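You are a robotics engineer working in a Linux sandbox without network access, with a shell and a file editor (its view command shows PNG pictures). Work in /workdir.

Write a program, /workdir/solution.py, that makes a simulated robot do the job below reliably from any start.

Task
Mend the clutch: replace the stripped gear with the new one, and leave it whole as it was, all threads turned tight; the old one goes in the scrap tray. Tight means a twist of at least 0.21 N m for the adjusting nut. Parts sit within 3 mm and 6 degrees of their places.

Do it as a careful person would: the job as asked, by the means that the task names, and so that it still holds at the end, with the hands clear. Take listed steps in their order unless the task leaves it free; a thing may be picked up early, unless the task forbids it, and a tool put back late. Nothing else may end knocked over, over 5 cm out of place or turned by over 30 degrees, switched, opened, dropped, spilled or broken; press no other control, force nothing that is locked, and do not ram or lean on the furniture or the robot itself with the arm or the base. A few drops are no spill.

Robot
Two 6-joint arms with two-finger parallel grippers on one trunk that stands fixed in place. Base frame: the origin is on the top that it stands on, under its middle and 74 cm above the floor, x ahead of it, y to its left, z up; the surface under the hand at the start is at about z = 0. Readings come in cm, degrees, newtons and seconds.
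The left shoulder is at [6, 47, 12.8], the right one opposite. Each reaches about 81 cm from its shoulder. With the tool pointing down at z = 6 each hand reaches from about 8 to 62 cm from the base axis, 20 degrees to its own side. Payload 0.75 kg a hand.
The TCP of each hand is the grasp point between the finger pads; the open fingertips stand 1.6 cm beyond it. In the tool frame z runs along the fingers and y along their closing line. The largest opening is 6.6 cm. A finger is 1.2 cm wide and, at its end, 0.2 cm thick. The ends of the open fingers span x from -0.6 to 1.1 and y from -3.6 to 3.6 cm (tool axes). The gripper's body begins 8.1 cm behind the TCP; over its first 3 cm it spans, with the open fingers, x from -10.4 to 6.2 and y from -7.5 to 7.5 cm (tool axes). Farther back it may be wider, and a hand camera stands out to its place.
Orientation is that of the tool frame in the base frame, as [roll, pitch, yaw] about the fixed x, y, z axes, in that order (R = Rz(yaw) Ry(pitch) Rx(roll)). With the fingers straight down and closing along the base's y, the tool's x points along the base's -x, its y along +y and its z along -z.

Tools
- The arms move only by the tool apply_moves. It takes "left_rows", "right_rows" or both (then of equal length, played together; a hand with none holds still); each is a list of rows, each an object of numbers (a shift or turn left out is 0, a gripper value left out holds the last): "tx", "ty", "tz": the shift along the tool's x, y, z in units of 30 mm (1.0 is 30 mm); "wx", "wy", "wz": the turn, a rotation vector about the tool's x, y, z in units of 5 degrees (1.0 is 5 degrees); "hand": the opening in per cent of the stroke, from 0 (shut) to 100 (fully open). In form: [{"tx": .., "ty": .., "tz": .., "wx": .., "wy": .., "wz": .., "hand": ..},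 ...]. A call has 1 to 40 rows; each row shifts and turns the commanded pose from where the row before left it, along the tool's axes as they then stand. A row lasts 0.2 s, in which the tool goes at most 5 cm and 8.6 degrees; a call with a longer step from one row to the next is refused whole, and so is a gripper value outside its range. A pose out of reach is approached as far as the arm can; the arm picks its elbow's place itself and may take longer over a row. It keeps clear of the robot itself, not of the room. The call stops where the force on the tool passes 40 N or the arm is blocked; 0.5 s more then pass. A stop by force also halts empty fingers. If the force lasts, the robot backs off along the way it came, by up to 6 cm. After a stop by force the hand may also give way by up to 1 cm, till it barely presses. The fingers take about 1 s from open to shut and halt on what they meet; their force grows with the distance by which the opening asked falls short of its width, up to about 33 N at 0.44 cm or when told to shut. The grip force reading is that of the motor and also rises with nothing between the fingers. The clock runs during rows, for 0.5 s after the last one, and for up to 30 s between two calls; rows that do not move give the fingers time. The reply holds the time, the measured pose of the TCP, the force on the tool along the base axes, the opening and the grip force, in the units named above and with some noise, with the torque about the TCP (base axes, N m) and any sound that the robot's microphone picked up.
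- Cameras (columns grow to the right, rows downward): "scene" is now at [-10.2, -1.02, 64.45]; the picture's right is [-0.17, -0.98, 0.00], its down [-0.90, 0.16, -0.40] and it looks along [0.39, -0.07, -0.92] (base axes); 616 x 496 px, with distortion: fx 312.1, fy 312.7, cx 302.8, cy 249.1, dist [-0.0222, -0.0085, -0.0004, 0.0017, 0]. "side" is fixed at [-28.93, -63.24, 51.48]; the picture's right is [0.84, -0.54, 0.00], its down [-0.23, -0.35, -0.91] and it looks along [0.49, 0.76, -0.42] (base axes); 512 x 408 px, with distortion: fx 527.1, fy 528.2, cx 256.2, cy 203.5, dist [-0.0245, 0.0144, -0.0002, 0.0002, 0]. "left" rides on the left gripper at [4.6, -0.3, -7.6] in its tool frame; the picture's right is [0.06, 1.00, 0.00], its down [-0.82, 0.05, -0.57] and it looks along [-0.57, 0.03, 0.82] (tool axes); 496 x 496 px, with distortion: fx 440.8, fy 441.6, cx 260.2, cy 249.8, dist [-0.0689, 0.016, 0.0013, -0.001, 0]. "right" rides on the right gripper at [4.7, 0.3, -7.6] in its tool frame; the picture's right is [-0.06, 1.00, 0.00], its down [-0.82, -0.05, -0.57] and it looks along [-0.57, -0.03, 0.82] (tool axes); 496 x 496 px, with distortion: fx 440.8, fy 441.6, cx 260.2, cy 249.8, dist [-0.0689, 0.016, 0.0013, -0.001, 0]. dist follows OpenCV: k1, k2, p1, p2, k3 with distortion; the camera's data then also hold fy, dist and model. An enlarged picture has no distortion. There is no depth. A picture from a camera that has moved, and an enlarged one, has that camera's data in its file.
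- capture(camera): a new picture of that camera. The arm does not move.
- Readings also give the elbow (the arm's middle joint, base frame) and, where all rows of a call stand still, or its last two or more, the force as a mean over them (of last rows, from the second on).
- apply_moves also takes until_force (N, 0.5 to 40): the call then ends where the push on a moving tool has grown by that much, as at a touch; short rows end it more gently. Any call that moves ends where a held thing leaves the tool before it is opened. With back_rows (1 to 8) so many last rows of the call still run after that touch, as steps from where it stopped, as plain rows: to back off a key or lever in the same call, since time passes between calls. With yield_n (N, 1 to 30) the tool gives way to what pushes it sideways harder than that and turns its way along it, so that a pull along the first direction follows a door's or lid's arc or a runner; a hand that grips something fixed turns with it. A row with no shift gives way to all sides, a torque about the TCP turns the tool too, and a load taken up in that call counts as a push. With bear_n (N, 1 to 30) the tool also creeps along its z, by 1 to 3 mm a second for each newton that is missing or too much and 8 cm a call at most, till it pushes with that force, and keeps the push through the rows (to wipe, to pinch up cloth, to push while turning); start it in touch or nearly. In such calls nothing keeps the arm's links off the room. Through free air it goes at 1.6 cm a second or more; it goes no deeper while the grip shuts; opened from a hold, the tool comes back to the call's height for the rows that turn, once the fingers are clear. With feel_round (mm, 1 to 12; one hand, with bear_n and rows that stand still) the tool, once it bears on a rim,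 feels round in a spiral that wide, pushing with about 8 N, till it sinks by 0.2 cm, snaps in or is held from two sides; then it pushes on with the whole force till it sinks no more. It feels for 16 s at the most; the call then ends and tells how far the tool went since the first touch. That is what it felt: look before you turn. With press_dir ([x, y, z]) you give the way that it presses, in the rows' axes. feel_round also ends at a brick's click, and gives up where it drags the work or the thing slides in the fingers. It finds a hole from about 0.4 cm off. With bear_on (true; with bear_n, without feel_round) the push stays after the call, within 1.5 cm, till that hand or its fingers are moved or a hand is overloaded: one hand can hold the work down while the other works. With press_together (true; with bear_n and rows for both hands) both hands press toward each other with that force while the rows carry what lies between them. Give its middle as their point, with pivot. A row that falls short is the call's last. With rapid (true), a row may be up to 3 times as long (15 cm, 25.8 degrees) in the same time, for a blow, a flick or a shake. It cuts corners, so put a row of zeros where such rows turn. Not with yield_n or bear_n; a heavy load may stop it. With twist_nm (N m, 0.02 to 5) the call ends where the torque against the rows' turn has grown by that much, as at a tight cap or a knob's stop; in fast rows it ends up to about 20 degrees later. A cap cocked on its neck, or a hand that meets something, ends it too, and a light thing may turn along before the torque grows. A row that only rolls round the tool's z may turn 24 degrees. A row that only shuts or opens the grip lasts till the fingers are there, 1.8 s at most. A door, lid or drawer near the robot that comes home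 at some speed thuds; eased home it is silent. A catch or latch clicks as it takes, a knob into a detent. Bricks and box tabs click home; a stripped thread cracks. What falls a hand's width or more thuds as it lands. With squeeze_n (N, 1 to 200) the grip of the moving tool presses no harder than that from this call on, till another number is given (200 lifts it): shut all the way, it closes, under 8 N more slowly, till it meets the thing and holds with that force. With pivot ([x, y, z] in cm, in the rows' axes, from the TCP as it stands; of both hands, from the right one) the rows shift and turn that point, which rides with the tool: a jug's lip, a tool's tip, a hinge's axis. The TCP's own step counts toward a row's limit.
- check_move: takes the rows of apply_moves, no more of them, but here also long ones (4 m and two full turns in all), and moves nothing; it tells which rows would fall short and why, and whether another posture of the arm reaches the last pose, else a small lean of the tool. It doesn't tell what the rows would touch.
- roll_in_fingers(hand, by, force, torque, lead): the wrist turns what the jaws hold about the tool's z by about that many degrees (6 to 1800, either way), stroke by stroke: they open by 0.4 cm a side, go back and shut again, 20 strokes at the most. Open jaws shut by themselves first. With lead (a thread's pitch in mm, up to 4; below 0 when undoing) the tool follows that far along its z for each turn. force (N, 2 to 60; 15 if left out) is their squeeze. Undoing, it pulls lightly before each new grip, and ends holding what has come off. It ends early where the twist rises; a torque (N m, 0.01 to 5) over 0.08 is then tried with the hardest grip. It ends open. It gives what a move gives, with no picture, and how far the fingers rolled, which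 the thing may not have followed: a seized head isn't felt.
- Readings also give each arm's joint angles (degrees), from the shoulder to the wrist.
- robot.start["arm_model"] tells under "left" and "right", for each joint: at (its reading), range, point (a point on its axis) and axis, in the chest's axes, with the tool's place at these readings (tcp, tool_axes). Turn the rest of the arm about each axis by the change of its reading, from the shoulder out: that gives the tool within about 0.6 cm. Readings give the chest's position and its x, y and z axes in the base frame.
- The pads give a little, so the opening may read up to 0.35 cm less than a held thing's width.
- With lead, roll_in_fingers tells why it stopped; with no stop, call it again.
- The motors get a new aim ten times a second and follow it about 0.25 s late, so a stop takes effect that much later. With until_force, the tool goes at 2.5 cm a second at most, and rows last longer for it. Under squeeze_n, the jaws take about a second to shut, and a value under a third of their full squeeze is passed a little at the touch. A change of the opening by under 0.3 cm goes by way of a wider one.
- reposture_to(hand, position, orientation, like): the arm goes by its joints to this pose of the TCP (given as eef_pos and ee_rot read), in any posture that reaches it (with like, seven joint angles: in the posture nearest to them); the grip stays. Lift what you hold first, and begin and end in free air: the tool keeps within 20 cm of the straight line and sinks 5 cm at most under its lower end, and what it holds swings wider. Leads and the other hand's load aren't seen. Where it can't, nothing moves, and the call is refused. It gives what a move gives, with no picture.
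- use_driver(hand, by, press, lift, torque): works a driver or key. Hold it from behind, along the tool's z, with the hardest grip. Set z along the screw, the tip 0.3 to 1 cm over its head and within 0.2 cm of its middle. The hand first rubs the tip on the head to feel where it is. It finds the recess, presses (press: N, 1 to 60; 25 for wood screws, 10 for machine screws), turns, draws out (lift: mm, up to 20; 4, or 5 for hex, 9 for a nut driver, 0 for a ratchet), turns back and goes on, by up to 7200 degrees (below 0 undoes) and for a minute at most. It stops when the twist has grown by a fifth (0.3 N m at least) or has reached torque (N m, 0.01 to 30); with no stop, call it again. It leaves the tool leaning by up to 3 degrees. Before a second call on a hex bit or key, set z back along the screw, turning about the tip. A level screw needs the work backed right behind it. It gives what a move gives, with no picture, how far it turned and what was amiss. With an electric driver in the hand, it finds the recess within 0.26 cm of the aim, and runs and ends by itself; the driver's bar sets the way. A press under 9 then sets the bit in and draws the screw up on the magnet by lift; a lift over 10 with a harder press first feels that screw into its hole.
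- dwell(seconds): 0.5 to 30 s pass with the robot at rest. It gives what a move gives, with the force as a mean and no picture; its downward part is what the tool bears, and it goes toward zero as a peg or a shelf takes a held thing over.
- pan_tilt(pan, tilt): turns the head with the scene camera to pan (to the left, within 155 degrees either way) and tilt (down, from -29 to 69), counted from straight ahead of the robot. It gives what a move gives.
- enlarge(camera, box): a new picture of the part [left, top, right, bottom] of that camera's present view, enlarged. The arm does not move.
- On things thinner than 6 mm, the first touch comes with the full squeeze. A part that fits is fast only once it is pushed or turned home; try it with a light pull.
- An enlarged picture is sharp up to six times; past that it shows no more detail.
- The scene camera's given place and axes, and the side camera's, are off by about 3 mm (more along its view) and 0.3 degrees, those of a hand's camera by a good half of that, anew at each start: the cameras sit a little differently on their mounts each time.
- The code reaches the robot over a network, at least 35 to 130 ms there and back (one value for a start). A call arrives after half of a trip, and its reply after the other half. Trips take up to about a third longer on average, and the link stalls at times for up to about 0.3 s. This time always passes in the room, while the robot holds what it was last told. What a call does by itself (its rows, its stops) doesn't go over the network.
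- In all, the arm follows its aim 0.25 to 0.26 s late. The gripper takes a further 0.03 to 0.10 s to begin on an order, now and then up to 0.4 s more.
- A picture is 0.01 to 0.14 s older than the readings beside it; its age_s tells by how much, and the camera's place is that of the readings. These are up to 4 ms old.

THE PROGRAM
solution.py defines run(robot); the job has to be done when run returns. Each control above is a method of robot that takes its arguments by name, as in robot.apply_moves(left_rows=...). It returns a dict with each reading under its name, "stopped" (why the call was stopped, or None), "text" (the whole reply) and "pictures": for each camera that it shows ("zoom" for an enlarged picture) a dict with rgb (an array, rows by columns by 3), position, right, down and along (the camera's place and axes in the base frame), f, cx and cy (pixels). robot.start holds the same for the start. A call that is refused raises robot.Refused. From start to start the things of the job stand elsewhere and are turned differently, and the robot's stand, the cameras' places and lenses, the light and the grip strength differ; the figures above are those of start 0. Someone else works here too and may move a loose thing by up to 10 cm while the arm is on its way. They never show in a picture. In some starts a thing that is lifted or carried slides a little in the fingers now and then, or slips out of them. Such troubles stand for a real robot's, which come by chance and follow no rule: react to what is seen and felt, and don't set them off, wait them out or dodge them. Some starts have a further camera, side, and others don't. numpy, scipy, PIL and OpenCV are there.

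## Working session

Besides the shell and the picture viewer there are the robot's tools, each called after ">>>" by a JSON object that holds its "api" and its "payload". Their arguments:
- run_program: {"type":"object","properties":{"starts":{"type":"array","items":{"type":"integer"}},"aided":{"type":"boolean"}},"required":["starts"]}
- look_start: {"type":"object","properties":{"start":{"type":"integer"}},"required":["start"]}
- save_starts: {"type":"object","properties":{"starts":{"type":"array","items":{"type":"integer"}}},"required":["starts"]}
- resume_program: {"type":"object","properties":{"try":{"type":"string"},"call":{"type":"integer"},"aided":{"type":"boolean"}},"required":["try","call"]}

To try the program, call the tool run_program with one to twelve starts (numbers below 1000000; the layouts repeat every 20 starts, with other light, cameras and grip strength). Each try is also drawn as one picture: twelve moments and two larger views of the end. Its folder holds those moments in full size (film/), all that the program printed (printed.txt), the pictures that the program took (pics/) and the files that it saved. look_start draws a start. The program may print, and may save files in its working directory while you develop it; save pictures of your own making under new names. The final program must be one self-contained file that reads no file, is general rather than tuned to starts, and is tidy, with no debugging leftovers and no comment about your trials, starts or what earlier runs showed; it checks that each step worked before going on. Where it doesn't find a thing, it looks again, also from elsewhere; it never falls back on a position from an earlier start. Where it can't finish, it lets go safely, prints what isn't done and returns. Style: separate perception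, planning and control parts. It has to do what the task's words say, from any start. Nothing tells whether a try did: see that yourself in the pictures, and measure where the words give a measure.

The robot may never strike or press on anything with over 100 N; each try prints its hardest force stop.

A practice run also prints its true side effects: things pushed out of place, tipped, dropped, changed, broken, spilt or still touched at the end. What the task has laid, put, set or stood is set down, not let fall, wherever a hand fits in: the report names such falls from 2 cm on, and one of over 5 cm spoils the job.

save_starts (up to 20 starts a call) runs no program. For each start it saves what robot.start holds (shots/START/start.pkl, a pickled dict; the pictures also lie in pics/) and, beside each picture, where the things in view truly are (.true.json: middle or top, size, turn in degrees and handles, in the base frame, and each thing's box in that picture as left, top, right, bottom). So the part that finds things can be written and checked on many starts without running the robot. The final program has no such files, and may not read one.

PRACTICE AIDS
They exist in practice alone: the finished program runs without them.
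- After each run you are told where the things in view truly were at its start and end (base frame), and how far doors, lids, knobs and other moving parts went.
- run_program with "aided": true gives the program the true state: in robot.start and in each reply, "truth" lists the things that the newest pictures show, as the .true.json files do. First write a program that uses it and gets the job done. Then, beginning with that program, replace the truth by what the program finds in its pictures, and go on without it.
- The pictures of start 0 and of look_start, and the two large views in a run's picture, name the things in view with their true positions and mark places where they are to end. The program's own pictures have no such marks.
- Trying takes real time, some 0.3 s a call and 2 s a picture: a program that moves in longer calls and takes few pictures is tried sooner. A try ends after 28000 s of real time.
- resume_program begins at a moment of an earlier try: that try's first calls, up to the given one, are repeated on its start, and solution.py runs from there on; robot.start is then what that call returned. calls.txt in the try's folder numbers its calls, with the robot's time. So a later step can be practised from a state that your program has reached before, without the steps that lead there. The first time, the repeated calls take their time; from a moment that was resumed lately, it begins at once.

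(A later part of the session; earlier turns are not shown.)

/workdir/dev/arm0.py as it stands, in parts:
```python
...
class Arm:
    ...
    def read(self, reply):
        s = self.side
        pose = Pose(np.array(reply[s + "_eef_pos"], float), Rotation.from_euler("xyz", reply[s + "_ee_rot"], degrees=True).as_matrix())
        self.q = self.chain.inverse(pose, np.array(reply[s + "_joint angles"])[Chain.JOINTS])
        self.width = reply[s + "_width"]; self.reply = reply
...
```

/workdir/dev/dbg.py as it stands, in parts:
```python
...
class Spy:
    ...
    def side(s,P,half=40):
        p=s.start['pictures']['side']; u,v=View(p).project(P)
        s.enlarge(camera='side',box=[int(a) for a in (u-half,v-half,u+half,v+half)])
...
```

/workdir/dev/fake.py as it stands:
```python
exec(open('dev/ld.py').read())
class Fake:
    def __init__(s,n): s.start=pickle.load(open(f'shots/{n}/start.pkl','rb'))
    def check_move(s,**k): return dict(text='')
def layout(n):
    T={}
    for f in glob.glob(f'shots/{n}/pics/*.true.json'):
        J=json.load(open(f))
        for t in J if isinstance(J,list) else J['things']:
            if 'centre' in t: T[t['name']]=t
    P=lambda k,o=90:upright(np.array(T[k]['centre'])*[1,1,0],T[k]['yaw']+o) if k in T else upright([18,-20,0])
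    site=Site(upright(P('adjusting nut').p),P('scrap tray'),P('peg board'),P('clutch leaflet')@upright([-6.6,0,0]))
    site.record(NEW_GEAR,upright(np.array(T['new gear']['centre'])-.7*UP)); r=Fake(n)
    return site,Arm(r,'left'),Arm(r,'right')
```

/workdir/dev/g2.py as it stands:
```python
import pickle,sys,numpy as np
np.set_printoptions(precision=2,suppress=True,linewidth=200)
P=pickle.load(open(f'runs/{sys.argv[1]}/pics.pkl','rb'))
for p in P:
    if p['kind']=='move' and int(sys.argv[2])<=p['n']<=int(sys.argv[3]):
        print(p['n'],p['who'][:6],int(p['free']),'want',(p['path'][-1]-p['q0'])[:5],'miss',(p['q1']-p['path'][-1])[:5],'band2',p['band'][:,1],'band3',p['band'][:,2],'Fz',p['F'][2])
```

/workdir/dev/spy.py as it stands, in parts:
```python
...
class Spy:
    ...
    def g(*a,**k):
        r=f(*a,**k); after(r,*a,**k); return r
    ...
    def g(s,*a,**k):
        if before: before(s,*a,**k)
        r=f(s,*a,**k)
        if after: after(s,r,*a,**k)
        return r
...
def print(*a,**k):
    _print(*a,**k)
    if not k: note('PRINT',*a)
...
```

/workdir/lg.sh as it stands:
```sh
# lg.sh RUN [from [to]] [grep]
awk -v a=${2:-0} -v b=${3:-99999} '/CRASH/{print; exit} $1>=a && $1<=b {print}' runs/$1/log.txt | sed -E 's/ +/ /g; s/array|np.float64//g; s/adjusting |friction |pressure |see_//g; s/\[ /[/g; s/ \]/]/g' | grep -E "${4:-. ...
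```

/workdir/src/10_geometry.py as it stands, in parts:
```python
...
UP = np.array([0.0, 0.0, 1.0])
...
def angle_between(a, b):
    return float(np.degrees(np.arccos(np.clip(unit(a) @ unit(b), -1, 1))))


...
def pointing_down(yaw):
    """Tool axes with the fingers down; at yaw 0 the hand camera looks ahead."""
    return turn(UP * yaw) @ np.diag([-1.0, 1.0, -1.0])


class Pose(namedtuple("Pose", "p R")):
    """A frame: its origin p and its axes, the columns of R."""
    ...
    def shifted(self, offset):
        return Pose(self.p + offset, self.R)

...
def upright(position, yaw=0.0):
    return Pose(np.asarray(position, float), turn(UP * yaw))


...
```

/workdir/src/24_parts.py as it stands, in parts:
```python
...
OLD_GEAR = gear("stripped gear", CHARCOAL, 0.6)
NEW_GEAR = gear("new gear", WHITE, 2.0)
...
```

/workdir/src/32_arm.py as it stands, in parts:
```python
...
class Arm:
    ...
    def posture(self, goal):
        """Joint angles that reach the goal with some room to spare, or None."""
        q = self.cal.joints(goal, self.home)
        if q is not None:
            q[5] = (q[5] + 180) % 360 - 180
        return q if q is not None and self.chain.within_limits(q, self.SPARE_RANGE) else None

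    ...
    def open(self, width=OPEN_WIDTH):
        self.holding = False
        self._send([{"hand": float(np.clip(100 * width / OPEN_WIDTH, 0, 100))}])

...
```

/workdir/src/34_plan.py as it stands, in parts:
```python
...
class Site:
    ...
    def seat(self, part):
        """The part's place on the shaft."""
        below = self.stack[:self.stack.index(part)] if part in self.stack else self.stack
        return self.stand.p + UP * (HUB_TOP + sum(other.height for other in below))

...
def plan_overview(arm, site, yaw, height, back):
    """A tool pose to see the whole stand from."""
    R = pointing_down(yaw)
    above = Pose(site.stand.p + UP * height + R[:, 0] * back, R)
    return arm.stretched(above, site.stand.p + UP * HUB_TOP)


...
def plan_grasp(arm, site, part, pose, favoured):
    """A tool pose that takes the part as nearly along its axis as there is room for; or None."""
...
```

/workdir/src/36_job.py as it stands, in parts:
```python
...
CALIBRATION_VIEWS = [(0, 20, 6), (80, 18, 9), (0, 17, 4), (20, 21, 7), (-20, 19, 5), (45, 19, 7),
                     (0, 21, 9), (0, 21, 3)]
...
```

>>> {"api": "run_program", "payload": {"starts": [117,112,114,123,124,125,126,127,128,129,132,134]}}

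```text
start 117: the program ran to its end; ended at 1112 s after 613 calls; force stops 0; side effects: none; picture: runs/037_start117/film.png
truly, at the start (base frame, cm): new gear middle [15.1, 12.4, 2.1], turned 30.0 degrees; friction disc middle [14.5, 7.0, 7.6], turned -90.0 degrees; pressure plate middle [14.5, 7.0, 8.5], turned -90.0 degrees; clutch spring middle [14.5, 7.0, 10.1], turned -90.0 degrees; adjusting nut middle [14.5, 7.0, 11.8], turned -90.0 degrees; stripped gear middle [14.5, 7.0, 6.7], turned -90.0 degrees; scrap tray top [13.5, -13.7, 0.4], turned -94.0 degrees; clutch leaflet middle [40.1, 10.9, 13.3], turned -93.0 degrees; gearbox stand middle [14.5, 7.0, 6.1], turned -90.0 degrees; peg board middle [17.0, 28.3, 1.1], turned -100.0 degrees; scrap tray middle [13.5, -13.7, 1.4], turned -94.0 degrees
truly, at the end (base frame, cm): new gear middle [14.4, 7.1, 6.7], turned -16.0 degrees; friction disc middle [14.4, 7.1, 7.6], turned -106.0 degrees; pressure plate middle [14.4, 7.1, 8.5], turned -92.0 degrees; clutch spring middle [14.4, 7.1, 10.1], turned -155.0 degrees; adjusting nut middle [14.4, 7.1, 11.8], turned -37.0 degrees; stripped gear middle [14.2, -13.5, 1.1], turned -90.0 degrees; scrap tray top [13.5, -13.7, 0.4], turned -94.0 degrees; peg board middle [17.0, 28.3, 1.1], turned -100.0 degrees; clutch leaflet middle [40.1, 10.9, 13.3], turned -93.0 degrees; scrap tray middle [13.5, -13.7, 1.4], turned -94.0 degrees
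The clutch is mended, its nut is tight and the stripped gear is in the tray.

start 112: the program ran to its end; ended at 1118 s after 607 calls; force stops 0; side effects: none; picture: runs/037_start112/film.png
truly, at the start (base frame, cm): new gear middle [31.3, 11.2, 1.5], turned 36.0 degrees; friction disc middle [24.5, 7.0, 7.6], turned -90.0 degrees; pressure plate middle [24.5, 7.0, 8.5], turned -90.0 degrees; clutch spring middle [24.5, 7.0, 10.1], turned -90.0 degrees; adjusting nut middle [24.5, 7.0, 11.8], turned -90.0 degrees; stripped gear middle [24.5, 7.0, 6.7], turned -90.0 degrees; scrap tray top [25.5, -18.3, 0.4], turned -97.0 degrees; clutch leaflet middle [49.4, 5.2, 13.3], turned -91.0 degrees; peg board middle [28.4, 27.0, 1.1], turned -91.0 degrees; gearbox stand middle [24.5, 7.0, 6.1], turned -90.0 degrees; scrap tray middle [25.5, -18.3, 1.4], turned -97.0 degrees
truly, at the end (base frame, cm): new gear middle [24.5, 7.0, 6.7], turned 93.0 degrees; friction disc middle [24.5, 7.0, 7.6], turned -105.0 degrees; pressure plate middle [24.5, 7.0, 8.5], turned -90.0 degrees; clutch spring middle [24.4, 7.0, 10.1], turned -91.0 degrees; adjusting nut middle [24.5, 7.0, 11.8], turned -3.0 degrees; stripped gear middle [25.7, -17.6, 1.1], turned -104.0 degrees; scrap tray top [25.5, -18.3, 0.4], turned -97.0 degrees; peg board middle [28.4, 27.0, 1.1], turned -91.0 degrees; scrap tray middle [25.5, -18.3, 1.4], turned -97.0 degrees; gearbox stand middle [24.5, 7.0, 6.1], turned -90.0 degrees
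The clutch is mended, its nut is tight and the stripped gear is in the tray.

start 114: the program ran to its end; ended at 1052 s after 587 calls; force stops 0; side effects: none; picture: runs/037_start114/film.png
truly, at the start (base frame, cm): new gear middle [31.3, 8.0, 1.5], turned 97.0 degrees; friction disc middle [24.5, 7.0, 7.6], turned -90.0 degrees; pressure plate middle [24.5, 7.0, 8.5], turned -90.0 degrees; clutch spring middle [24.5, 7.0, 10.1], turned -90.0 degrees; adjusting nut middle [24.5, 7.0, 11.8], turned -90.0 degrees; stripped gear middle [24.5, 7.0, 6.7], turned -90.0 degrees; scrap tray top [22.2, -12.5, 0.4], turned -53.0 degrees; scrap tray middle [22.2, -12.5, 1.4], turned -53.0 degrees; gearbox stand middle [24.5, 7.0, 6.1], turned -90.0 degrees; clutch leaflet middle [50.3, 17.8, 13.3], turned -88.0 degrees; peg board middle [26.4, 28.3, 1.1], turned -80.0 degrees
truly, at the end (base frame, cm): new gear middle [24.3, 7.2, 6.7], turned 139.0 degrees; friction disc middle [24.3, 7.2, 7.6], turned -93.0 degrees; pressure plate middle [24.3, 7.2, 8.5], turned -93.0 degrees; clutch spring middle [24.2, 7.2, 10.1], turned -121.0 degrees; adjusting nut middle [24.2, 7.2, 11.8], turned -76.0 degrees; stripped gear middle [22.3, -12.5, 1.1], turned -104.0 degrees; scrap tray top [22.2, -12.5, 0.4], turned -53.0 degrees; peg board middle [26.4, 28.3, 1.1], turned -80.0 degrees; clutch leaflet middle [50.3, 17.8, 13.3], turned -88.0 degrees; scrap tray middle [22.2, -12.5, 1.4], turned -53.0 degrees; gearbox stand middle [24.2, 7.2, 6.1], turned -92.0 degrees
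The clutch is mended, its nut is tight and the stripped gear is in the tray.

start 123: the program ran to its end; ended at 1151 s after 655 calls; force stops 0; side effects: none; picture: runs/037_start123/film.png
truly, at the start (base frame, cm): new gear middle [19.0, 22.2, 2.4], turned -90.0 degrees; friction disc middle [14.5, -3.0, 7.6], turned -90.0 degrees; pressure plate middle [14.5, -3.0, 8.5], turned -90.0 degrees; clutch spring middle [14.5, -3.0, 10.1], turned -90.0 degrees; adjusting nut middle [14.5, -3.0, 11.8], turned -90.0 degrees; stripped gear middle [14.5, -3.0, 6.7], turned -90.0 degrees; scrap tray top [12.8, -26.8, 0.4], turned -94.0 degrees; clutch leaflet middle [40.5, 4.8, 13.3], turned -88.0 degrees; gearbox stand middle [14.5, -3.0, 6.1], turned -90.0 degrees; peg board middle [14.5, 18.0, 1.1], turned -90.0 degrees; scrap tray middle [12.8, -26.8, 1.4], turned -94.0 degrees
truly, at the end (base frame, cm): new gear middle [14.5, -3.1, 6.7], turned -90.0 degrees; friction disc middle [14.5, -3.1, 7.6], turned -89.0 degrees; pressure plate middle [14.5, -3.1, 8.5], turned -91.0 degrees; clutch spring middle [14.4, -3.0, 10.1], turned -90.0 degrees; adjusting nut middle [14.5, -3.0, 11.8], turned 161.0 degrees; stripped gear middle [12.3, -26.6, 1.1], turned -90.0 degrees; scrap tray top [12.8, -26.8, 0.4], turned -94.0 degrees; scrap tray middle [12.8, -26.8, 1.4], turned -94.0 degrees; peg board middle [14.5, 17.9, 1.1], turned -90.0 degrees; clutch leaflet middle [40.5, 4.8, 13.3], turned -88.0 degrees
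The clutch is mended, its nut is tight and the stripped gear is in the tray.

start 124: the program ran to its end; ended at 1161 s after 639 calls; force stops 0; side effects: none; picture: runs/037_start124/film.png
truly, at the start (base frame, cm): new gear middle [24.0, 27.2, 2.4], turned -90.0 degrees; friction disc middle [19.5, 2.0, 7.6], turned -90.0 degrees; pressure plate middle [19.5, 2.0, 8.5], turned -90.0 degrees; clutch spring middle [19.5, 2.0, 10.1], turned -90.0 degrees; adjusting nut middle [19.5, 2.0, 11.8], turned -90.0 degrees; stripped gear middle [19.5, 2.0, 6.7], turned -90.0 degrees; scrap tray top [18.2, -22.3, 0.4], turned -105.0 degrees; clutch leaflet middle [44.4, 4.5, 13.3], turned -82.0 degrees; peg board middle [19.5, 23.0, 1.1], turned -90.0 degrees; gearbox stand middle [19.5, 2.0, 6.1], turned -90.0 degrees; scrap tray middle [18.2, -22.3, 1.4], turned -105.0 degrees
truly, at the end (base frame, cm): new gear middle [19.4, 1.8, 6.7], turned -89.0 degrees; friction disc middle [19.5, 1.9, 7.6], turned -90.0 degrees; pressure plate middle [19.5, 1.8, 8.5], turned -90.0 degrees; clutch spring middle [19.5, 2.0, 10.1], turned -90.0 degrees; adjusting nut middle [19.4, 1.9, 11.8], turned 42.0 degrees; stripped gear middle [17.9, -22.0, 1.1], turned -89.0 degrees; scrap tray top [18.2, -22.3, 0.4], turned -105.0 degrees; peg board middle [19.5, 23.0, 1.1], turned -90.0 degrees; scrap tray middle [18.2, -22.3, 1.4], turned -105.0 degrees; clutch leaflet middle [44.4, 4.5, 13.3], turned -82.0 degrees
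The clutch is mended, its nut is tight and the stripped gear is in the tray.

start 125: the program ran to its end; ended at 1093 s after 610 calls; force stops 0; side effects: none; picture: runs/037_start125/film.png
truly, at the start (base frame, cm): new gear middle [24.0, 27.2, 2.4], turned -90.0 degrees; friction disc middle [19.5, 2.0, 7.6], turned -90.0 degrees; pressure plate middle [19.5, 2.0, 8.5], turned -90.0 degrees; clutch spring middle [19.5, 2.0, 10.1], turned -90.0 degrees; adjusting nut middle [19.5, 2.0, 11.8], turned -90.0 degrees; stripped gear middle [19.5, 2.0, 6.7], turned -90.0 degrees; scrap tray top [15.5, -23.3, 0.4], turned -74.0 degrees; clutch leaflet middle [44.7, 3.0, 13.3], turned -88.0 degrees; peg board middle [19.5, 23.0, 1.1], turned -90.0 degrees; gearbox stand middle [19.5, 2.0, 6.1], turned -90.0 degrees; scrap tray middle [15.5, -23.3, 1.4], turned -74.0 degrees
truly, at the end (base frame, cm): new gear middle [20.3, 2.8, 6.7], turned -95.0 degrees; friction disc middle [20.3, 2.8, 7.6], turned -77.0 degrees; pressure plate middle [20.3, 2.8, 8.5], turned -78.0 degrees; clutch spring middle [20.3, 2.8, 10.1], turned -53.0 degrees; adjusting nut middle [20.2, 2.8, 11.8], turned -45.0 degrees; stripped gear middle [15.9, -23.6, 1.1], turned -85.0 degrees; scrap tray top [15.6, -23.3, 0.4], turned -74.0 degrees; peg board middle [19.5, 23.0, 1.1], turned -90.0 degrees; scrap tray middle [15.6, -23.3, 1.4], turned -74.0 degrees
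The clutch is mended, its nut is tight and the stripped gear is in the tray.

start 126: the program ran to its end; ended at 1089 s after 604 calls; force stops 0; side effects: none; picture: runs/037_start126/film.png
truly, at the start (base frame, cm): new gear middle [21.7, 9.9, 1.2], turned 121.0 degrees; friction disc middle [14.5, 7.0, 7.6], turned -90.0 degrees; pressure plate middle [14.5, 7.0, 8.5], turned -90.0 degrees; clutch spring middle [14.5, 7.0, 10.1], turned -90.0 degrees; adjusting nut middle [14.5, 7.0, 11.8], turned -90.0 degrees; stripped gear middle [14.5, 7.0, 6.7], turned -90.0 degrees; scrap tray top [12.0, -12.9, 0.4], turned -66.0 degrees; clutch leaflet middle [41.8, 4.0, 13.3], turned -89.0 degrees; gearbox stand middle [14.5, 7.0, 6.1], turned -90.0 degrees; scrap tray middle [12.0, -12.9, 1.4], turned -66.0 degrees; peg board middle [15.3, 29.4, 1.1], turned -75.0 degrees
truly, at the end (base frame, cm): new gear middle [14.7, 7.2, 6.7], turned 152.0 degrees; friction disc middle [14.7, 7.2, 7.6], turned -89.0 degrees; pressure plate middle [14.7, 7.2, 8.5], turned -98.0 degrees; clutch spring middle [14.7, 7.3, 10.1], turned -115.0 degrees; adjusting nut middle [14.7, 7.3, 11.8], turned 169.0 degrees; stripped gear middle [12.3, -12.3, 1.1], turned -91.0 degrees; scrap tray top [12.0, -12.9, 0.4], turned -66.0 degrees; peg board middle [15.3, 29.4, 1.1], turned -75.0 degrees; clutch leaflet middle [41.8, 4.0, 13.3], turned -89.0 degrees
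The clutch is mended, its nut is tight and the stripped gear is in the tray.

start 127: the program ran to its end; ended at 1059 s after 618 calls; force stops 0; side effects: none; picture: runs/037_start127/film.png
truly, at the start (base frame, cm): new gear middle [24.0, 27.2, 2.4], turned -90.0 degrees; friction disc middle [19.5, 2.0, 7.6], turned -90.0 degrees; pressure plate middle [19.5, 2.0, 8.5], turned -90.0 degrees; clutch spring middle [19.5, 2.0, 10.1], turned -90.0 degrees; adjusting nut middle [19.5, 2.0, 11.8], turned -90.0 degrees; stripped gear middle [19.5, 2.0, 6.7], turned -90.0 degrees; scrap tray top [22.7, -23.0, 0.4], turned -86.0 degrees; clutch leaflet middle [45.6, -1.9, 13.3], turned -90.0 degrees; peg board middle [19.5, 23.0, 1.1], turned -90.0 degrees; gearbox stand middle [19.5, 2.0, 6.1], turned -90.0 degrees; scrap tray middle [22.7, -23.0, 1.4], turned -86.0 degrees
truly, at the end (base frame, cm): new gear middle [19.7, 2.4, 6.7], turned -90.0 degrees; friction disc middle [19.6, 2.4, 7.6], turned -87.0 degrees; pressure plate middle [19.6, 2.4, 8.5], turned -88.0 degrees; clutch spring middle [19.6, 2.5, 10.1], turned -88.0 degrees; adjusting nut middle [19.6, 2.4, 11.8], turned 1.0 degrees; stripped gear middle [22.1, -23.1, 1.1], turned -88.0 degrees; scrap tray top [22.7, -23.0, 0.4], turned -86.0 degrees; scrap tray middle [22.7, -23.0, 1.4], turned -86.0 degrees; peg board middle [19.5, 23.0, 1.1], turned -90.0 degrees
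The clutch is mended, its nut is tight and the stripped gear is in the tray.

start 128: the program ran to its end; ended at 1090 s after 609 calls; force stops 0; side effects: none; picture: runs/037_start128/film.png
truly, at the start (base frame, cm): new gear middle [24.0, 27.2, 2.4], turned -90.0 degrees; friction disc middle [19.5, 2.0, 7.6], turned -90.0 degrees; pressure plate middle [19.5, 2.0, 8.5], turned -90.0 degrees; clutch spring middle [19.5, 2.0, 10.1], turned -90.0 degrees; adjusting nut middle [19.5, 2.0, 11.8], turned -90.0 degrees; stripped gear middle [19.5, 2.0, 6.7], turned -90.0 degrees; scrap tray top [22.7, -21.5, 0.4], turned -65.0 degrees; clutch leaflet middle [45.1, -1.9, 13.3], turned -86.0 degrees; gearbox stand middle [19.5, 2.0, 6.1], turned -90.0 degrees; peg board middle [19.5, 23.0, 1.1], turned -90.0 degrees; scrap tray middle [22.7, -21.5, 1.4], turned -65.0 degrees
truly, at the end (base frame, cm): new gear middle [19.1, 2.3, 6.7], turned -94.0 degrees; friction disc middle [19.1, 2.3, 7.6], turned -94.0 degrees; pressure plate middle [19.1, 2.3, 8.5], turned -94.0 degrees; clutch spring middle [19.1, 2.2, 10.1], turned -94.0 degrees; adjusting nut middle [19.1, 2.3, 11.8], turned -53.0 degrees; stripped gear middle [22.3, -21.1, 1.1], turned -90.0 degrees; scrap tray top [22.7, -21.5, 0.4], turned -65.0 degrees; scrap tray middle [22.7, -21.5, 1.4], turned -65.0 degrees; peg board middle [19.5, 23.0, 1.1], turned -90.0 degrees
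The clutch is mended, its nut is tight and the stripped gear is in the tray.

start 129: the program ran to its end; ended at 1198 s after 641 calls; force stops 0; side effects: none; picture: runs/037_start129/film.png
truly, at the start (base frame, cm): new gear middle [17.9, 13.9, 2.1], turned -64.0 degrees; friction disc middle [14.5, 7.0, 7.6], turned -90.0 degrees; pressure plate middle [14.5, 7.0, 8.5], turned -90.0 degrees; clutch spring middle [14.5, 7.0, 10.1], turned -90.0 degrees; adjusting nut middle [14.5, 7.0, 11.8], turned -90.0 degrees; stripped gear middle [14.5, 7.0, 6.7], turned -90.0 degrees; scrap tray top [13.1, -11.2, 0.4], turned -101.0 degrees; peg board middle [18.0, 28.8, 1.1], turned -87.0 degrees; clutch leaflet middle [39.9, 6.0, 13.3], turned -88.0 degrees; gearbox stand middle [14.5, 7.0, 6.1], turned -90.0 degrees
truly, at the end (base frame, cm): new gear middle [14.9, 8.0, 6.7], turned -90.0 degrees; friction disc middle [14.9, 8.0, 7.6], turned 26.0 degrees; pressure plate middle [14.9, 8.0, 8.5], turned -86.0 degrees; clutch spring middle [14.9, 8.1, 10.1], turned -63.0 degrees; adjusting nut middle [14.9, 8.0, 11.8], turned -27.0 degrees; stripped gear middle [13.1, -11.0, 1.1], turned -24.0 degrees; scrap tray top [13.1, -11.2, 0.4], turned -101.0 degrees; peg board middle [18.0, 28.8, 1.1], turned -87.0 degrees; clutch leaflet middle [39.9, 6.0, 13.3], turned -88.0 degrees
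stripped gear: the fingers did not get round it
stripped gear: the fingers did not get round it
The clutch is mended, its nut is tight and the stripped gear is in the tray.

start 132: the program ran to its end; ended at 1116 s after 630 calls; force stops 0; side effects: none; picture: runs/037_start132/film.png
truly, at the start (base frame, cm): new gear middle [31.3, 11.2, 1.5], turned 36.0 degrees; friction disc middle [24.5, 7.0, 7.6], turned -90.0 degrees; pressure plate middle [24.5, 7.0, 8.5], turned -90.0 degrees; clutch spring middle [24.5, 7.0, 10.1], turned -90.0 degrees; adjusting nut middle [24.5, 7.0, 11.8], turned -90.0 degrees; stripped gear middle [24.5, 7.0, 6.7], turned -90.0 degrees; scrap tray top [25.5, -18.3, 0.4], turned -97.0 degrees; peg board middle [28.4, 27.0, 1.1], turned -91.0 degrees; gearbox stand middle [24.5, 7.0, 6.1], turned -90.0 degrees; clutch leaflet middle [49.4, 5.2, 13.3], turned -91.0 degrees; scrap tray middle [25.5, -18.3, 1.4], turned -97.0 degrees
truly, at the end (base frame, cm): new gear middle [24.5, 7.0, 6.7], turned 91.0 degrees; friction disc middle [24.5, 7.0, 7.6], turned -91.0 degrees; pressure plate middle [24.6, 6.9, 8.5], turned -91.0 degrees; clutch spring middle [24.6, 6.9, 10.1], turned -90.0 degrees; adjusting nut middle [24.5, 7.0, 11.8], turned 161.0 degrees; stripped gear middle [25.0, -18.1, 1.1], turned -106.0 degrees; scrap tray top [25.5, -18.3, 0.4], turned -97.0 degrees; peg board middle [28.4, 27.0, 1.1], turned -91.0 degrees; scrap tray middle [25.5, -18.3, 1.4], turned -97.0 degrees; gearbox stand middle [24.5, 7.0, 6.1], turned -90.0 degrees
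The clutch is mended, its nut is tight and the stripped gear is in the tray.

start 134: the program ran to its end; ended at 1116 s after 620 calls; force stops 0; side effects: none; picture: runs/037_start134/film.png
truly, at the start (base frame, cm): new gear middle [31.3, 8.0, 1.5], turned 97.0 degrees; friction disc middle [24.5, 7.0, 7.6], turned -90.0 degrees; pressure plate middle [24.5, 7.0, 8.5], turned -90.0 degrees; clutch spring middle [24.5, 7.0, 10.1], turned -90.0 degrees; adjusting nut middle [24.5, 7.0, 11.8], turned -90.0 degrees; stripped gear middle [24.5, 7.0, 6.7], turned -90.0 degrees; scrap tray top [22.2, -12.5, 0.4], turned -53.0 degrees; clutch leaflet middle [50.3, 17.8, 13.3], turned -88.0 degrees; peg board middle [26.4, 28.3, 1.1], turned -80.0 degrees; gearbox stand middle [24.5, 7.0, 6.1], turned -90.0 degrees; scrap tray middle [22.2, -12.5, 1.4], turned -53.0 degrees
truly, at the end (base frame, cm): new gear middle [24.4, 6.8, 6.7], turned 98.0 degrees; friction disc middle [24.4, 6.8, 7.6], turned -90.0 degrees; pressure plate middle [24.4, 6.8, 8.5], turned -90.0 degrees; clutch spring middle [24.3, 6.9, 10.1], turned -67.0 degrees; adjusting nut middle [24.4, 6.8, 11.8], turned -34.0 degrees; stripped gear middle [21.7, -12.2, 1.1], turned -104.0 degrees; scrap tray top [22.2, -12.5, 0.4], turned -53.0 degrees; peg board middle [26.4, 28.3, 1.1], turned -80.0 degrees; clutch leaflet middle [50.3, 17.8, 13.3], turned -88.0 degrees; scrap tray middle [22.2, -12.5, 1.4], turned -53.0 degrees; gearbox stand middle [24.4, 6.8, 6.1], turned -89.0 degrees
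The clutch is mended, its nut is tight and the stripped gear is in the tray.
```

```bash
cd /workdir; n=$(grep "TAKE stripped" runs/037_start129/log.txt | head -1 | awk '{print $1}'); sh lg.sh 037_start129 $n $((n+70)) | cut -c1-130 | head -32; python3 dev/g2.py 037_start129 $((n+3)) $((n+36)); grep -H "heard" runs/03[467]*/log.txt | cut -c1-150
```

```text
 246 473 spot disc 1.73 [24.5 16.45 -0.] None
 246 473 loose disc [24.5 16.45 0.] axis [-0. 0. 1.] None
 246 473 TAKE stripped gear
 249 489 stand (([14.89, 7.7 , 0.]), (7.7)) None
 249 489 see on_shaft stripped gear [14.89 7.7 6.] lean [-0. -0.] moved [-0. 0. 0.] None
 252 496 see approach stripped gear [14.84 7.71 6.] lean [0.02 0.03] moved [-0.05 0. 0.] None
 260 510 settle 5 [0.06 0.13 0.34]
 260 510 PRINT stripped gear: the fingers did not get round it
 261 511 wait -0.02 6.59
 264 515 TAKE stripped gear
 266 520 see on_shaft stripped gear [14.85 7.67 6.] lean [-0. 0.] moved [-0.02 -0.01 0.] None
 269 526 see approach stripped gear [14.85 7.71 6.] lean [-0. -0.02] moved [0.01 0.04 0.] None
 276 538 settle 5 [-0.04 0.12 0.43]
 276 538 PRINT stripped gear: the fingers did not get round it
 277 539 wait 0.04 6.59
 280 544 TAKE stripped gear
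 282 548 see on_shaft stripped gear [14.89 7.69 6.] lean [0. -0.01] moved [0. 0. 0.] None
 285 555 see approach stripped gear [14.77 7.67 6.01] lean [0.02 0.] moved [-0.12 -0.02 0.] None
 291 564 shut [14.96 7.41 7.95] lean [-0.11 0.41] q6 139 F [1.3 6.4 3.9] Tz 0.01 w 5.67 32.6
 292 567 touch [14.99 7.39 9.42] lean [-0.14 0.27] q6 139 F [2.1 8.1 1.8] Tz 0.01 w 5.67 miss [0.03 -0.02 -0.23]
 293 569 touch [14.96 7.34 10.91] lean [-0.17 0.13] q6 139 F [1.5 3.3 -0.2] Tz 0.01 w 5.67 miss [0.01 -0.07 -0.43]
 294 572 touch [14.97 7.43 13.46] lean [-0.08 0.55] q6 139 F [0.6 3.9 0.8] Tz 0.04 w 5.67 miss [0.01 0.01 0.43]
 295 574 touch [15.03 7.36 15.1] lean [0.05 0.52] q6 139 F [-1.9 -8.9 -3.1] Tz 0.02 w 5.67 miss [0.07 -0.05 0.37]
 295 574 SCRAP stripped gear
 296 574 see held stripped gear [14.81 7.65 13.23] lean [-0.14 -0.15] moved [-0.02 0.02 0.01] None
 302 584 see held stripped gear [13.07 -11.13 2.07] lean [-0.05 -0.26] moved [0.03 0. -0.01] None
 305 588 touch [13.32 -11.15 2.39] lean [-0.37 0.39] q6 76 F [0.5 1.6 3.2] Tz 0.0 w 5.67 miss [0.01 0.1 0.21]
 311 600 spot stripped gear 1.76 [13.01 -11.16 0.4] None
 311 600 loose stripped gear [13.01 -11.16 0.4] axis [0. 0. 1.] None
 313 609 TAKE new gear
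 316 617 spot new gear 1.94 [17.37 14.89 1.4] None
 316 617 loose new gear [17.38 14.9 1.4] axis [-0. -0. 1.] None
250 glide 1 want [-2.94  6.8   0.02  0.57 -3.22] miss [-0.1  -0.16  0.42 -0.1  -0.09] band2 [-2.12 -0.04] band3 [-0.29 -0.08] Fz -1.1
253 nudge 1 want [ 0.    0.    0.    0.64 -0.24] miss [ 0.    0.05 -0.25 -0.19  0.22] band2 [-2.1   0.02] band3 [-0.34 -0.24] Fz 1.2
254 glide 0 want [ 0.13  0.29  2.83 -0.15 -3.  ] miss [-0.12  0.57 -0.59 -0.35  0.4 ] band2 [-2.12  0.  ] band3 [-0.24 -0.14] Fz -0.3
255 nudge 0 want [ 0.   -0.26  0.    0.65  0.14] miss [-0.01  0.13  0.46 -0.08 -0.26] band2 [-2.19 -0.23] band3 [-0.24 -0.14] Fz -1.6
256 nudge 0 want [ 0.   -0.53  0.    0.1  -0.1 ] miss [ 0.01  0.53  0.11 -0.1  -0.01] band2 [-2.19 -0.23] band3 [-0.24 -0.14] Fz -1.6
257 nudge 0 want [ 0.   -0.75  0.    0.08 -0.03] miss [-0.02  0.74  0.13  0.21 -0.02] band2 [-2.19 -0.23] band3 [-0.24 -0.14] Fz 0.2
258 nudge 0 want [ 0.   -0.81  0.   -0.17 -0.09] miss [ 0.    0.61  0.21 -0.3  -0.13] band2 [-2.19 -0.23] band3 [-0.24 -0.14] Fz -3.5
259 nudge 0 want [ 0.   -0.73  0.    0.29 -0.07] miss [ 0.02  0.4   0.49  0.06 -0.33] band2 [-2.19 -0.23] band3 [-0.24 -0.14] Fz -0.1
262 glide 0 want [-0.02 -0.2  -4.4  -0.    4.61] miss [-0.03  0.18  0.92 -0.29 -0.65] band2 [-2.19 -0.23] band3 [-0.24 -0.14] Fz 1.4
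264 glide 1 want [ 3.07 -7.24 -0.13 -0.29  2.65] miss [ 0.06  0.49 -0.17 -0.28  0.2 ] band2 [-2.19 -0.23] band3 [-0.24 -0.14] Fz 3.3
267 glide 1 want [-3.02  6.59  0.11  0.51 -3.32] miss [ 0.01  0.18  0.03 -0.17 -0.15] band2 [-2.39 -0.28] band3 [-0.22 -0.07] Fz 1.9
270 glide 0 want [-0.01  0.12  2.76  0.17 -2.96] miss [ 0.01 -0.11  0.6   0.1  -0.16] band2 [-2.41 -0.36] band3 [-0.22 -0.08] Fz 0.6
271 nudge 0 want [ 0.   -0.22  0.   -0.12 -0.37] miss [-0.01  0.28  0.3  -0.06 -0.12] band2 [-2.41 -0.36] band3 [-0.22 -0.08] Fz 0.9
272 nudge 0 want [ 0.   -0.61  0.    0.08 -0.08] miss [ 0.    0.08  0.4   0.19 -0.13] band2 [-2.41 -0.36] band3 [-0.22 -0.08] Fz 0.2
273 nudge 0 want [ 0.   -0.34  0.   -0.19 -0.23] miss [ 0.01  0.27  0.19 -0.1   0.05] band2 [-2.41 -0.36] band3 [-0.22 -0.08] Fz -3.1
274 nudge 0 want [ 0.   -0.43  0.    0.07 -0.2 ] miss [-0.03  0.21  0.61  0.08 -0.45] band2 [-2.41 -0.36] band3 [-0.22 -0.08] Fz 0.4
275 nudge 0 want [ 0.   -0.56  0.    0.   -0.1 ] miss [ 0.01  0.46  0.55 -0.18 -0.48] band2 [-2.41 -0.36] band3 [-0.22 -0.08] Fz 1.4
278 glide 0 want [ 0.01 -0.47 -3.92  0.    4.39] miss [-0.02  0.38  0.   -0.    0.13] band2 [-2.41 -0.36] band3 [-0.22 -0.08] Fz -2.8
280 glide 1 want [ 2.94 -6.39 -1.32  0.04  3.87] miss [ 0.    0.22  0.64  0.13 -0.39] band2 [-2.41 -0.36] band3 [-0.22 -0.08] Fz -0.2
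```

```bash
cd /workdir && cat > dev/g4.py <<'EOF'
import glob,re,sys,numpy as np
def vec(l,k=0): return np.array([float(x) for x in re.findall(r'\[([^]]*)\]',l)[k].replace(',',' ').split()])
for f in sorted(glob.glob('runs/'+sys.argv[1]+'/log.txt')):
    L=open(f).read().split('\n'); mode=''; pecks=[]; lag=0; F=0; seats=[]; none=0; strokes=0; w=[]
    for l in L:
        m=re.search(r' (TAKE|PARK|MOUNT|SCRAP|TIGHTEN|UNSCREW) ',l)
        if m:
            mode=m.group(1)
            if mode=='MOUNT': pecks.append(0)
        if mode=='MOUNT' and ' nudge ' in l and vec(l,3)[2]<-0.5: pecks[-1]+=1
        if ' touch ' in l: lag=max(lag,abs(vec(l,3)[2]))
        if ' F [' in l: F=max(F,np.linalg.norm(vec(l,2)))
        if mode in('MOUNT','TIGHTEN') and 'on_shaft' in l and '[' in l: seats.append('%.2f'%vec(l)[2])
        if ' see ' in l and '[' not in l: none+=1
        if mode=='TIGHTEN' and 'roll 180 ' in l and 'w 2.' in l: strokes+=1
        if 'WRING' in l: w.append(l.split()[3][:4])
    print(f[5:-8].replace('start',''),''.join(map(str,pecks)),'lag %.2f F %.0f'%(lag,F),*seats,'none',none,'str',strokes,*w)
EOF
python3 dev/g4.py '03[467]*'
```

```text
034_100 21111 lag 0.43 F 12 6.00 7.40 7.90 9.10 11.70 11.10 none 0 str 13 0.31
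034_101 1111000000000000 lag 0.51 F 14 6.00 7.40 7.90 9.10 none 0 str 0
034_102 11111 lag 0.45 F 10 6.00 7.40 7.90 9.10 11.71 11.10 none 0 str 13 0.32
034_103 11111 lag 0.72 F 10 6.00 7.40 7.90 9.10 11.70 11.10 none 0 str 13 0.32
034_104 11111 lag 0.50 F 11 6.00 7.40 7.90 9.10 11.72 11.10 none 0 str 13 0.31
034_105 11111 lag 0.52 F 8 6.00 7.40 7.91 9.10 11.74 11.10 none 0 str 13 0.30
034_106 11111 lag 0.56 F 14 6.00 7.40 7.90 9.10 11.67 11.10 none 0 str 13 0.29
034_107 11111 lag 0.56 F 10 6.00 7.40 7.91 9.10 11.74 11.10 none 0 str 13 0.26
034_108 11111 lag 0.66 F 11 6.00 7.40 7.90 9.10 11.67 11.10 none 0 str 12 0.31
034_109 11111 lag 0.63 F 10 6.00 7.40 7.90 9.10 11.70 11.10 none 0 str 13 0.30
034_110 11111 lag 0.74 F 10 6.00 7.40 7.90 9.10 11.74 11.10 none 0 str 13 0.31
034_111 11111 lag 0.71 F 8 6.00 7.40 7.90 9.10 11.69 11.10 none 0 str 13 0.33
036_101 11112 lag 0.49 F 15 6.01 7.40 7.91 9.10 11.66 11.10 none 0 str 13 0.31
036_112 11111 lag 0.47 F 13 6.00 7.40 7.90 9.10 11.74 11.10 none 0 str 13 0.32
036_113 11111 lag 0.74 F 13 6.00 7.40 7.90 9.10 11.65 11.10 none 0 str 13 0.34
036_114 11111 lag 0.83 F 10 6.00 7.40 7.90 9.10 11.69 11.10 none 0 str 13 0.32
036_115 11111 lag 0.61 F 12 6.00 7.40 7.90 9.10 11.64 11.10 none 0 str 13 0.32
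036_116 11112 lag 0.58 F 15 6.00 7.40 7.91 9.10 11.69 11.10 none 0 str 13 0.30
036_117 11111 lag 0.78 F 10 6.00 7.40 7.90 9.10 11.65 11.10 none 0 str 13 0.30
036_118 11111 lag 0.62 F 12 6.00 7.40 7.90 9.10 11.70 11.10 none 0 str 13 0.30
036_119 11111 lag 0.49 F 11 6.00 7.40 7.90 9.10 11.72 11.10 none 0 str 13 0.31
036_120 21111 lag 0.82 F 9 6.00 7.40 7.90 9.10 11.73 11.10 none 0 str 13 0.30
036_121 11112 lag 0.66 F 14 6.00 7.40 7.91 9.10 11.72 11.10 none 0 str 13 0.27
036_122 11111 lag 0.66 F 13 6.00 7.40 7.90 9.10 11.75 11.10 none 0 str 13 0.28
037_112 11111 lag 0.48 F 9 6.00 7.40 7.90 9.10 11.70 11.10 none 0 str 13 0.32
037_114 11111 lag 0.46 F 11 6.00 7.40 7.90 9.10 11.70 11.10 none 0 str 13 0.31
037_117 11111 lag 0.44 F 11 6.00 7.40 7.90 9.10 11.67 11.10 none 0 str 13 0.31
037_123 11211 lag 0.90 F 12 6.00 7.40 7.90 9.10 11.73 11.10 none 0 str 13 0.29
037_124 11111 lag 0.59 F 12 6.00 7.40 7.90 9.10 11.74 11.10 none 0 str 13 0.30
037_125 11111 lag 0.82 F 12 6.00 7.40 7.91 9.10 11.70 11.10 none 0 str 13 0.33
037_126 11111 lag 0.58 F 12 6.00 7.40 7.90 9.10 11.73 11.10 none 0 str 13 0.29
037_127 11111 lag 0.44 F 11 6.00 7.40 7.90 9.10 11.70 11.10 none 0 str 13 0.31
037_128 11111 lag 0.54 F 10 6.01 7.40 7.91 9.10 11.67 11.10 none 0 str 13 0.30
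037_129 11111 lag 0.48 F 12 6.00 7.40 7.90 9.10 11.72 11.10 none 0 str 13 0.31
037_132 11111 lag 0.66 F 9 6.00 7.40 7.90 9.10 11.72 11.10 none 0 str 13 0.31
037_134 21111 lag 0.71 F 12 6.00 7.40 7.91 9.10 11.69 11.10 none 0 str 13 0.32
```

```bash
cd /workdir && cat src/*.py > /tmp/all.py && python3 - <<'EOF'
import ast,re,collections
s=open('/tmp/all.py').read(); t=ast.parse(s)
words=collections.Counter(re.findall(r'[A-Za-z_]\w*',s))
for n in ast.walk(t):
    if isinstance(n,(ast.FunctionDef,ast.ClassDef)) and words[n.name]<2: print('def',n.name)
    if isinstance(n,ast.Name) and isinstance(n.ctx,ast.Store) and words[n.id]<2: print('name',n.id)
    if isinstance(n,ast.Attribute) and isinstance(n.ctx,ast.Store) and len(re.findall(r'\.'+n.attr+r'\b',s))<2: print('attr',n.attr)
    if isinstance(n,ast.FunctionDef):
        used={m.id for m in ast.walk(n) if isinstance(m,ast.Name) and isinstance(m.ctx,ast.Load)}
        for a in n.args.args:
            if a.arg not in used: print('arg',n.name,a.arg)
        for m in ast.walk(n):
            if isinstance(m,ast.Name) and isinstance(m.ctx,ast.Store) and m.id not in used and m.id!='_': print('local',n.name,m.id)
EOF
awk 'length>100{print FILENAME": "FNR": "length}' src/*.py; grep -n "^ *# " /tmp/all.py | awk '{print length": "$0}' | grep -- "----" 
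```

```text
def run
def __matmul__
arg rest self
attr squeeze
attr force
87: 262:# ---- colours, and the large things on the table ---------------------------------
84: 321:# ---- the stand and the fingers: the marks that the arms are calibrated on ----
85: 455:# ---- the round parts ----------------------------------------------------------
88: 1272:    # ---- looking ----------------------------------------------------------------
90: 1418:    # ---- taking and putting -------------------------------------------------------
92: 1568:    # ---- the nut --------------------------------------------------------------------
94: 1641:    # ---- the steps --------------------------------------------------------------------
```

```bash
cd /workdir && cat > dev/g5.py <<'EOF'
exec(open('dev/fake.py').read())
def moved(n,xy):
    site,L,R=layout(n); d=np.r_[xy,0]-site.stand.p
    for k in ('stand','tray','board','leaflet'): setattr(site,k,getattr(site,k).shifted(d))
    site.loose[NEW_GEAR]=site.loose[NEW_GEAR].shifted(d); return site,L,R
if __name__=='__main__':
  for y in (-13,-8,-3,7,12,17):
    for x in (14.5,19.5,24.5,29.5,34.5):
        site,L,R=moved(4,(x,y)); s=''
        for arm,inw in ((L,-1),(R,1)):
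            s+=' | '+arm.side[0]+' cal '+''.join(str(int(arm.posture(plan_overview(arm,site,yaw*inw,h,b)) is not None)) for yaw,h,b in CALIBRATION_VIEWS)
            q=arm.posture(Pose(site.stand.p+UP*15.5,pointing_down(0))); s+=' top %3s'%(q is not None and '%.0f'%q[2] or '-')
        site.stack=[OLD_GEAR]
        f=lambda g:g and '%2.0f'%angle_between(g.axis,-UP) or ' -'
        s+=' | old '+f(plan_grasp(R,site,OLD_GEAR,upright(site.seat(OLD_GEAR)),0))+' new '+f(plan_grasp(L,site,NEW_GEAR,site.loose[NEW_GEAR],0))
        print('%4.1f %3d'%(x,y),s)
EOF
python3 dev/g5.py
```

```text
14.5 -13  | l cal 11111111 top   - | r cal 11111111 top 104 | old  0 new  0
19.5 -13  | l cal 11111111 top   - | r cal 11111111 top 101 | old  0 new  0
24.5 -13  | l cal 11111111 top   - | r cal 11111111 top  96 | old  0 new  0
29.5 -13  | l cal 11111111 top   - | r cal 11111111 top  89 | old  0 new  0
34.5 -13  | l cal 11110111 top   - | r cal 11111111 top  81 | old  0 new  0
14.5  -8  | l cal 11111111 top   - | r cal 11111111 top  93 | old  0 new  0
19.5  -8  | l cal 11111111 top   - | r cal 11111111 top  89 | old  0 new  0
24.5  -8  | l cal 11111111 top   - | r cal 11111111 top  84 | old  0 new  0
29.5  -8  | l cal 11111111 top   - | r cal 11111111 top  77 | old  0 new  0
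34.5  -8  | l cal 11111111 top   - | r cal 11111111 top  68 | old  0 new  0
14.5  -3  | l cal 11111111 top  58 | r cal 11111111 top  79 | old  0 new  0
19.5  -3  | l cal 11111111 top  53 | r cal 11111111 top  76 | old  0 new  0
24.5  -3  | l cal 11111111 top  45 | r cal 11111111 top  70 | old  0 new  0
29.5  -3  | l cal 11111111 top  31 | r cal 11111111 top  62 | old  0 new  0
34.5  -3  | l cal 11111111 top   - | r cal 11111111 top  50 | old  0 new  0
14.5   7  | l cal 11111111 top  90 | r cal 11111111 top  36 | old  0 new  0
19.5   7  | l cal 11111111 top  87 | r cal 11111111 top   - | old  0 new  0
24.5   7  | l cal 11111111 top  81 | r cal 11111111 top   - | old 10 new  0
29.5   7  | l cal 11111111 top  74 | r cal 11111111 top   - | old 10 new  0
34.5   7  | l cal 11111111 top  65 | r cal 11111111 top   - | old 20 new  0
14.5  12  | l cal 11111111 top 102 | r cal 11111111 top   - | old 10 new 10
19.5  12  | l cal 11111111 top  99 | r cal 11111111 top   - | old 20 new  0
24.5  12  | l cal 11111111 top  94 | r cal 11111111 top   - | old 20 new  0
29.5  12  | l cal 11111111 top  87 | r cal 11111111 top   - | old 20 new  0
34.5  12  | l cal 11111111 top  78 | r cal 11111111 top   - | old 30 new  0
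14.5  17  | l cal 11111111 top 112 | r cal 11111111 top   - | old 30 new 30
19.5  17  | l cal 11111111 top 109 | r cal 11110111 top   - | old 30 new  0
24.5  17  | l cal 11111111 top 104 | r cal 11110110 top   - | old 30 new  0
29.5  17  | l cal 11111111 top  97 | r cal 01010110 top   - | old 40 new  0
34.5  17  | l cal 11111111 top  89 | r cal 01010100 top   - | old 40 new  0
```

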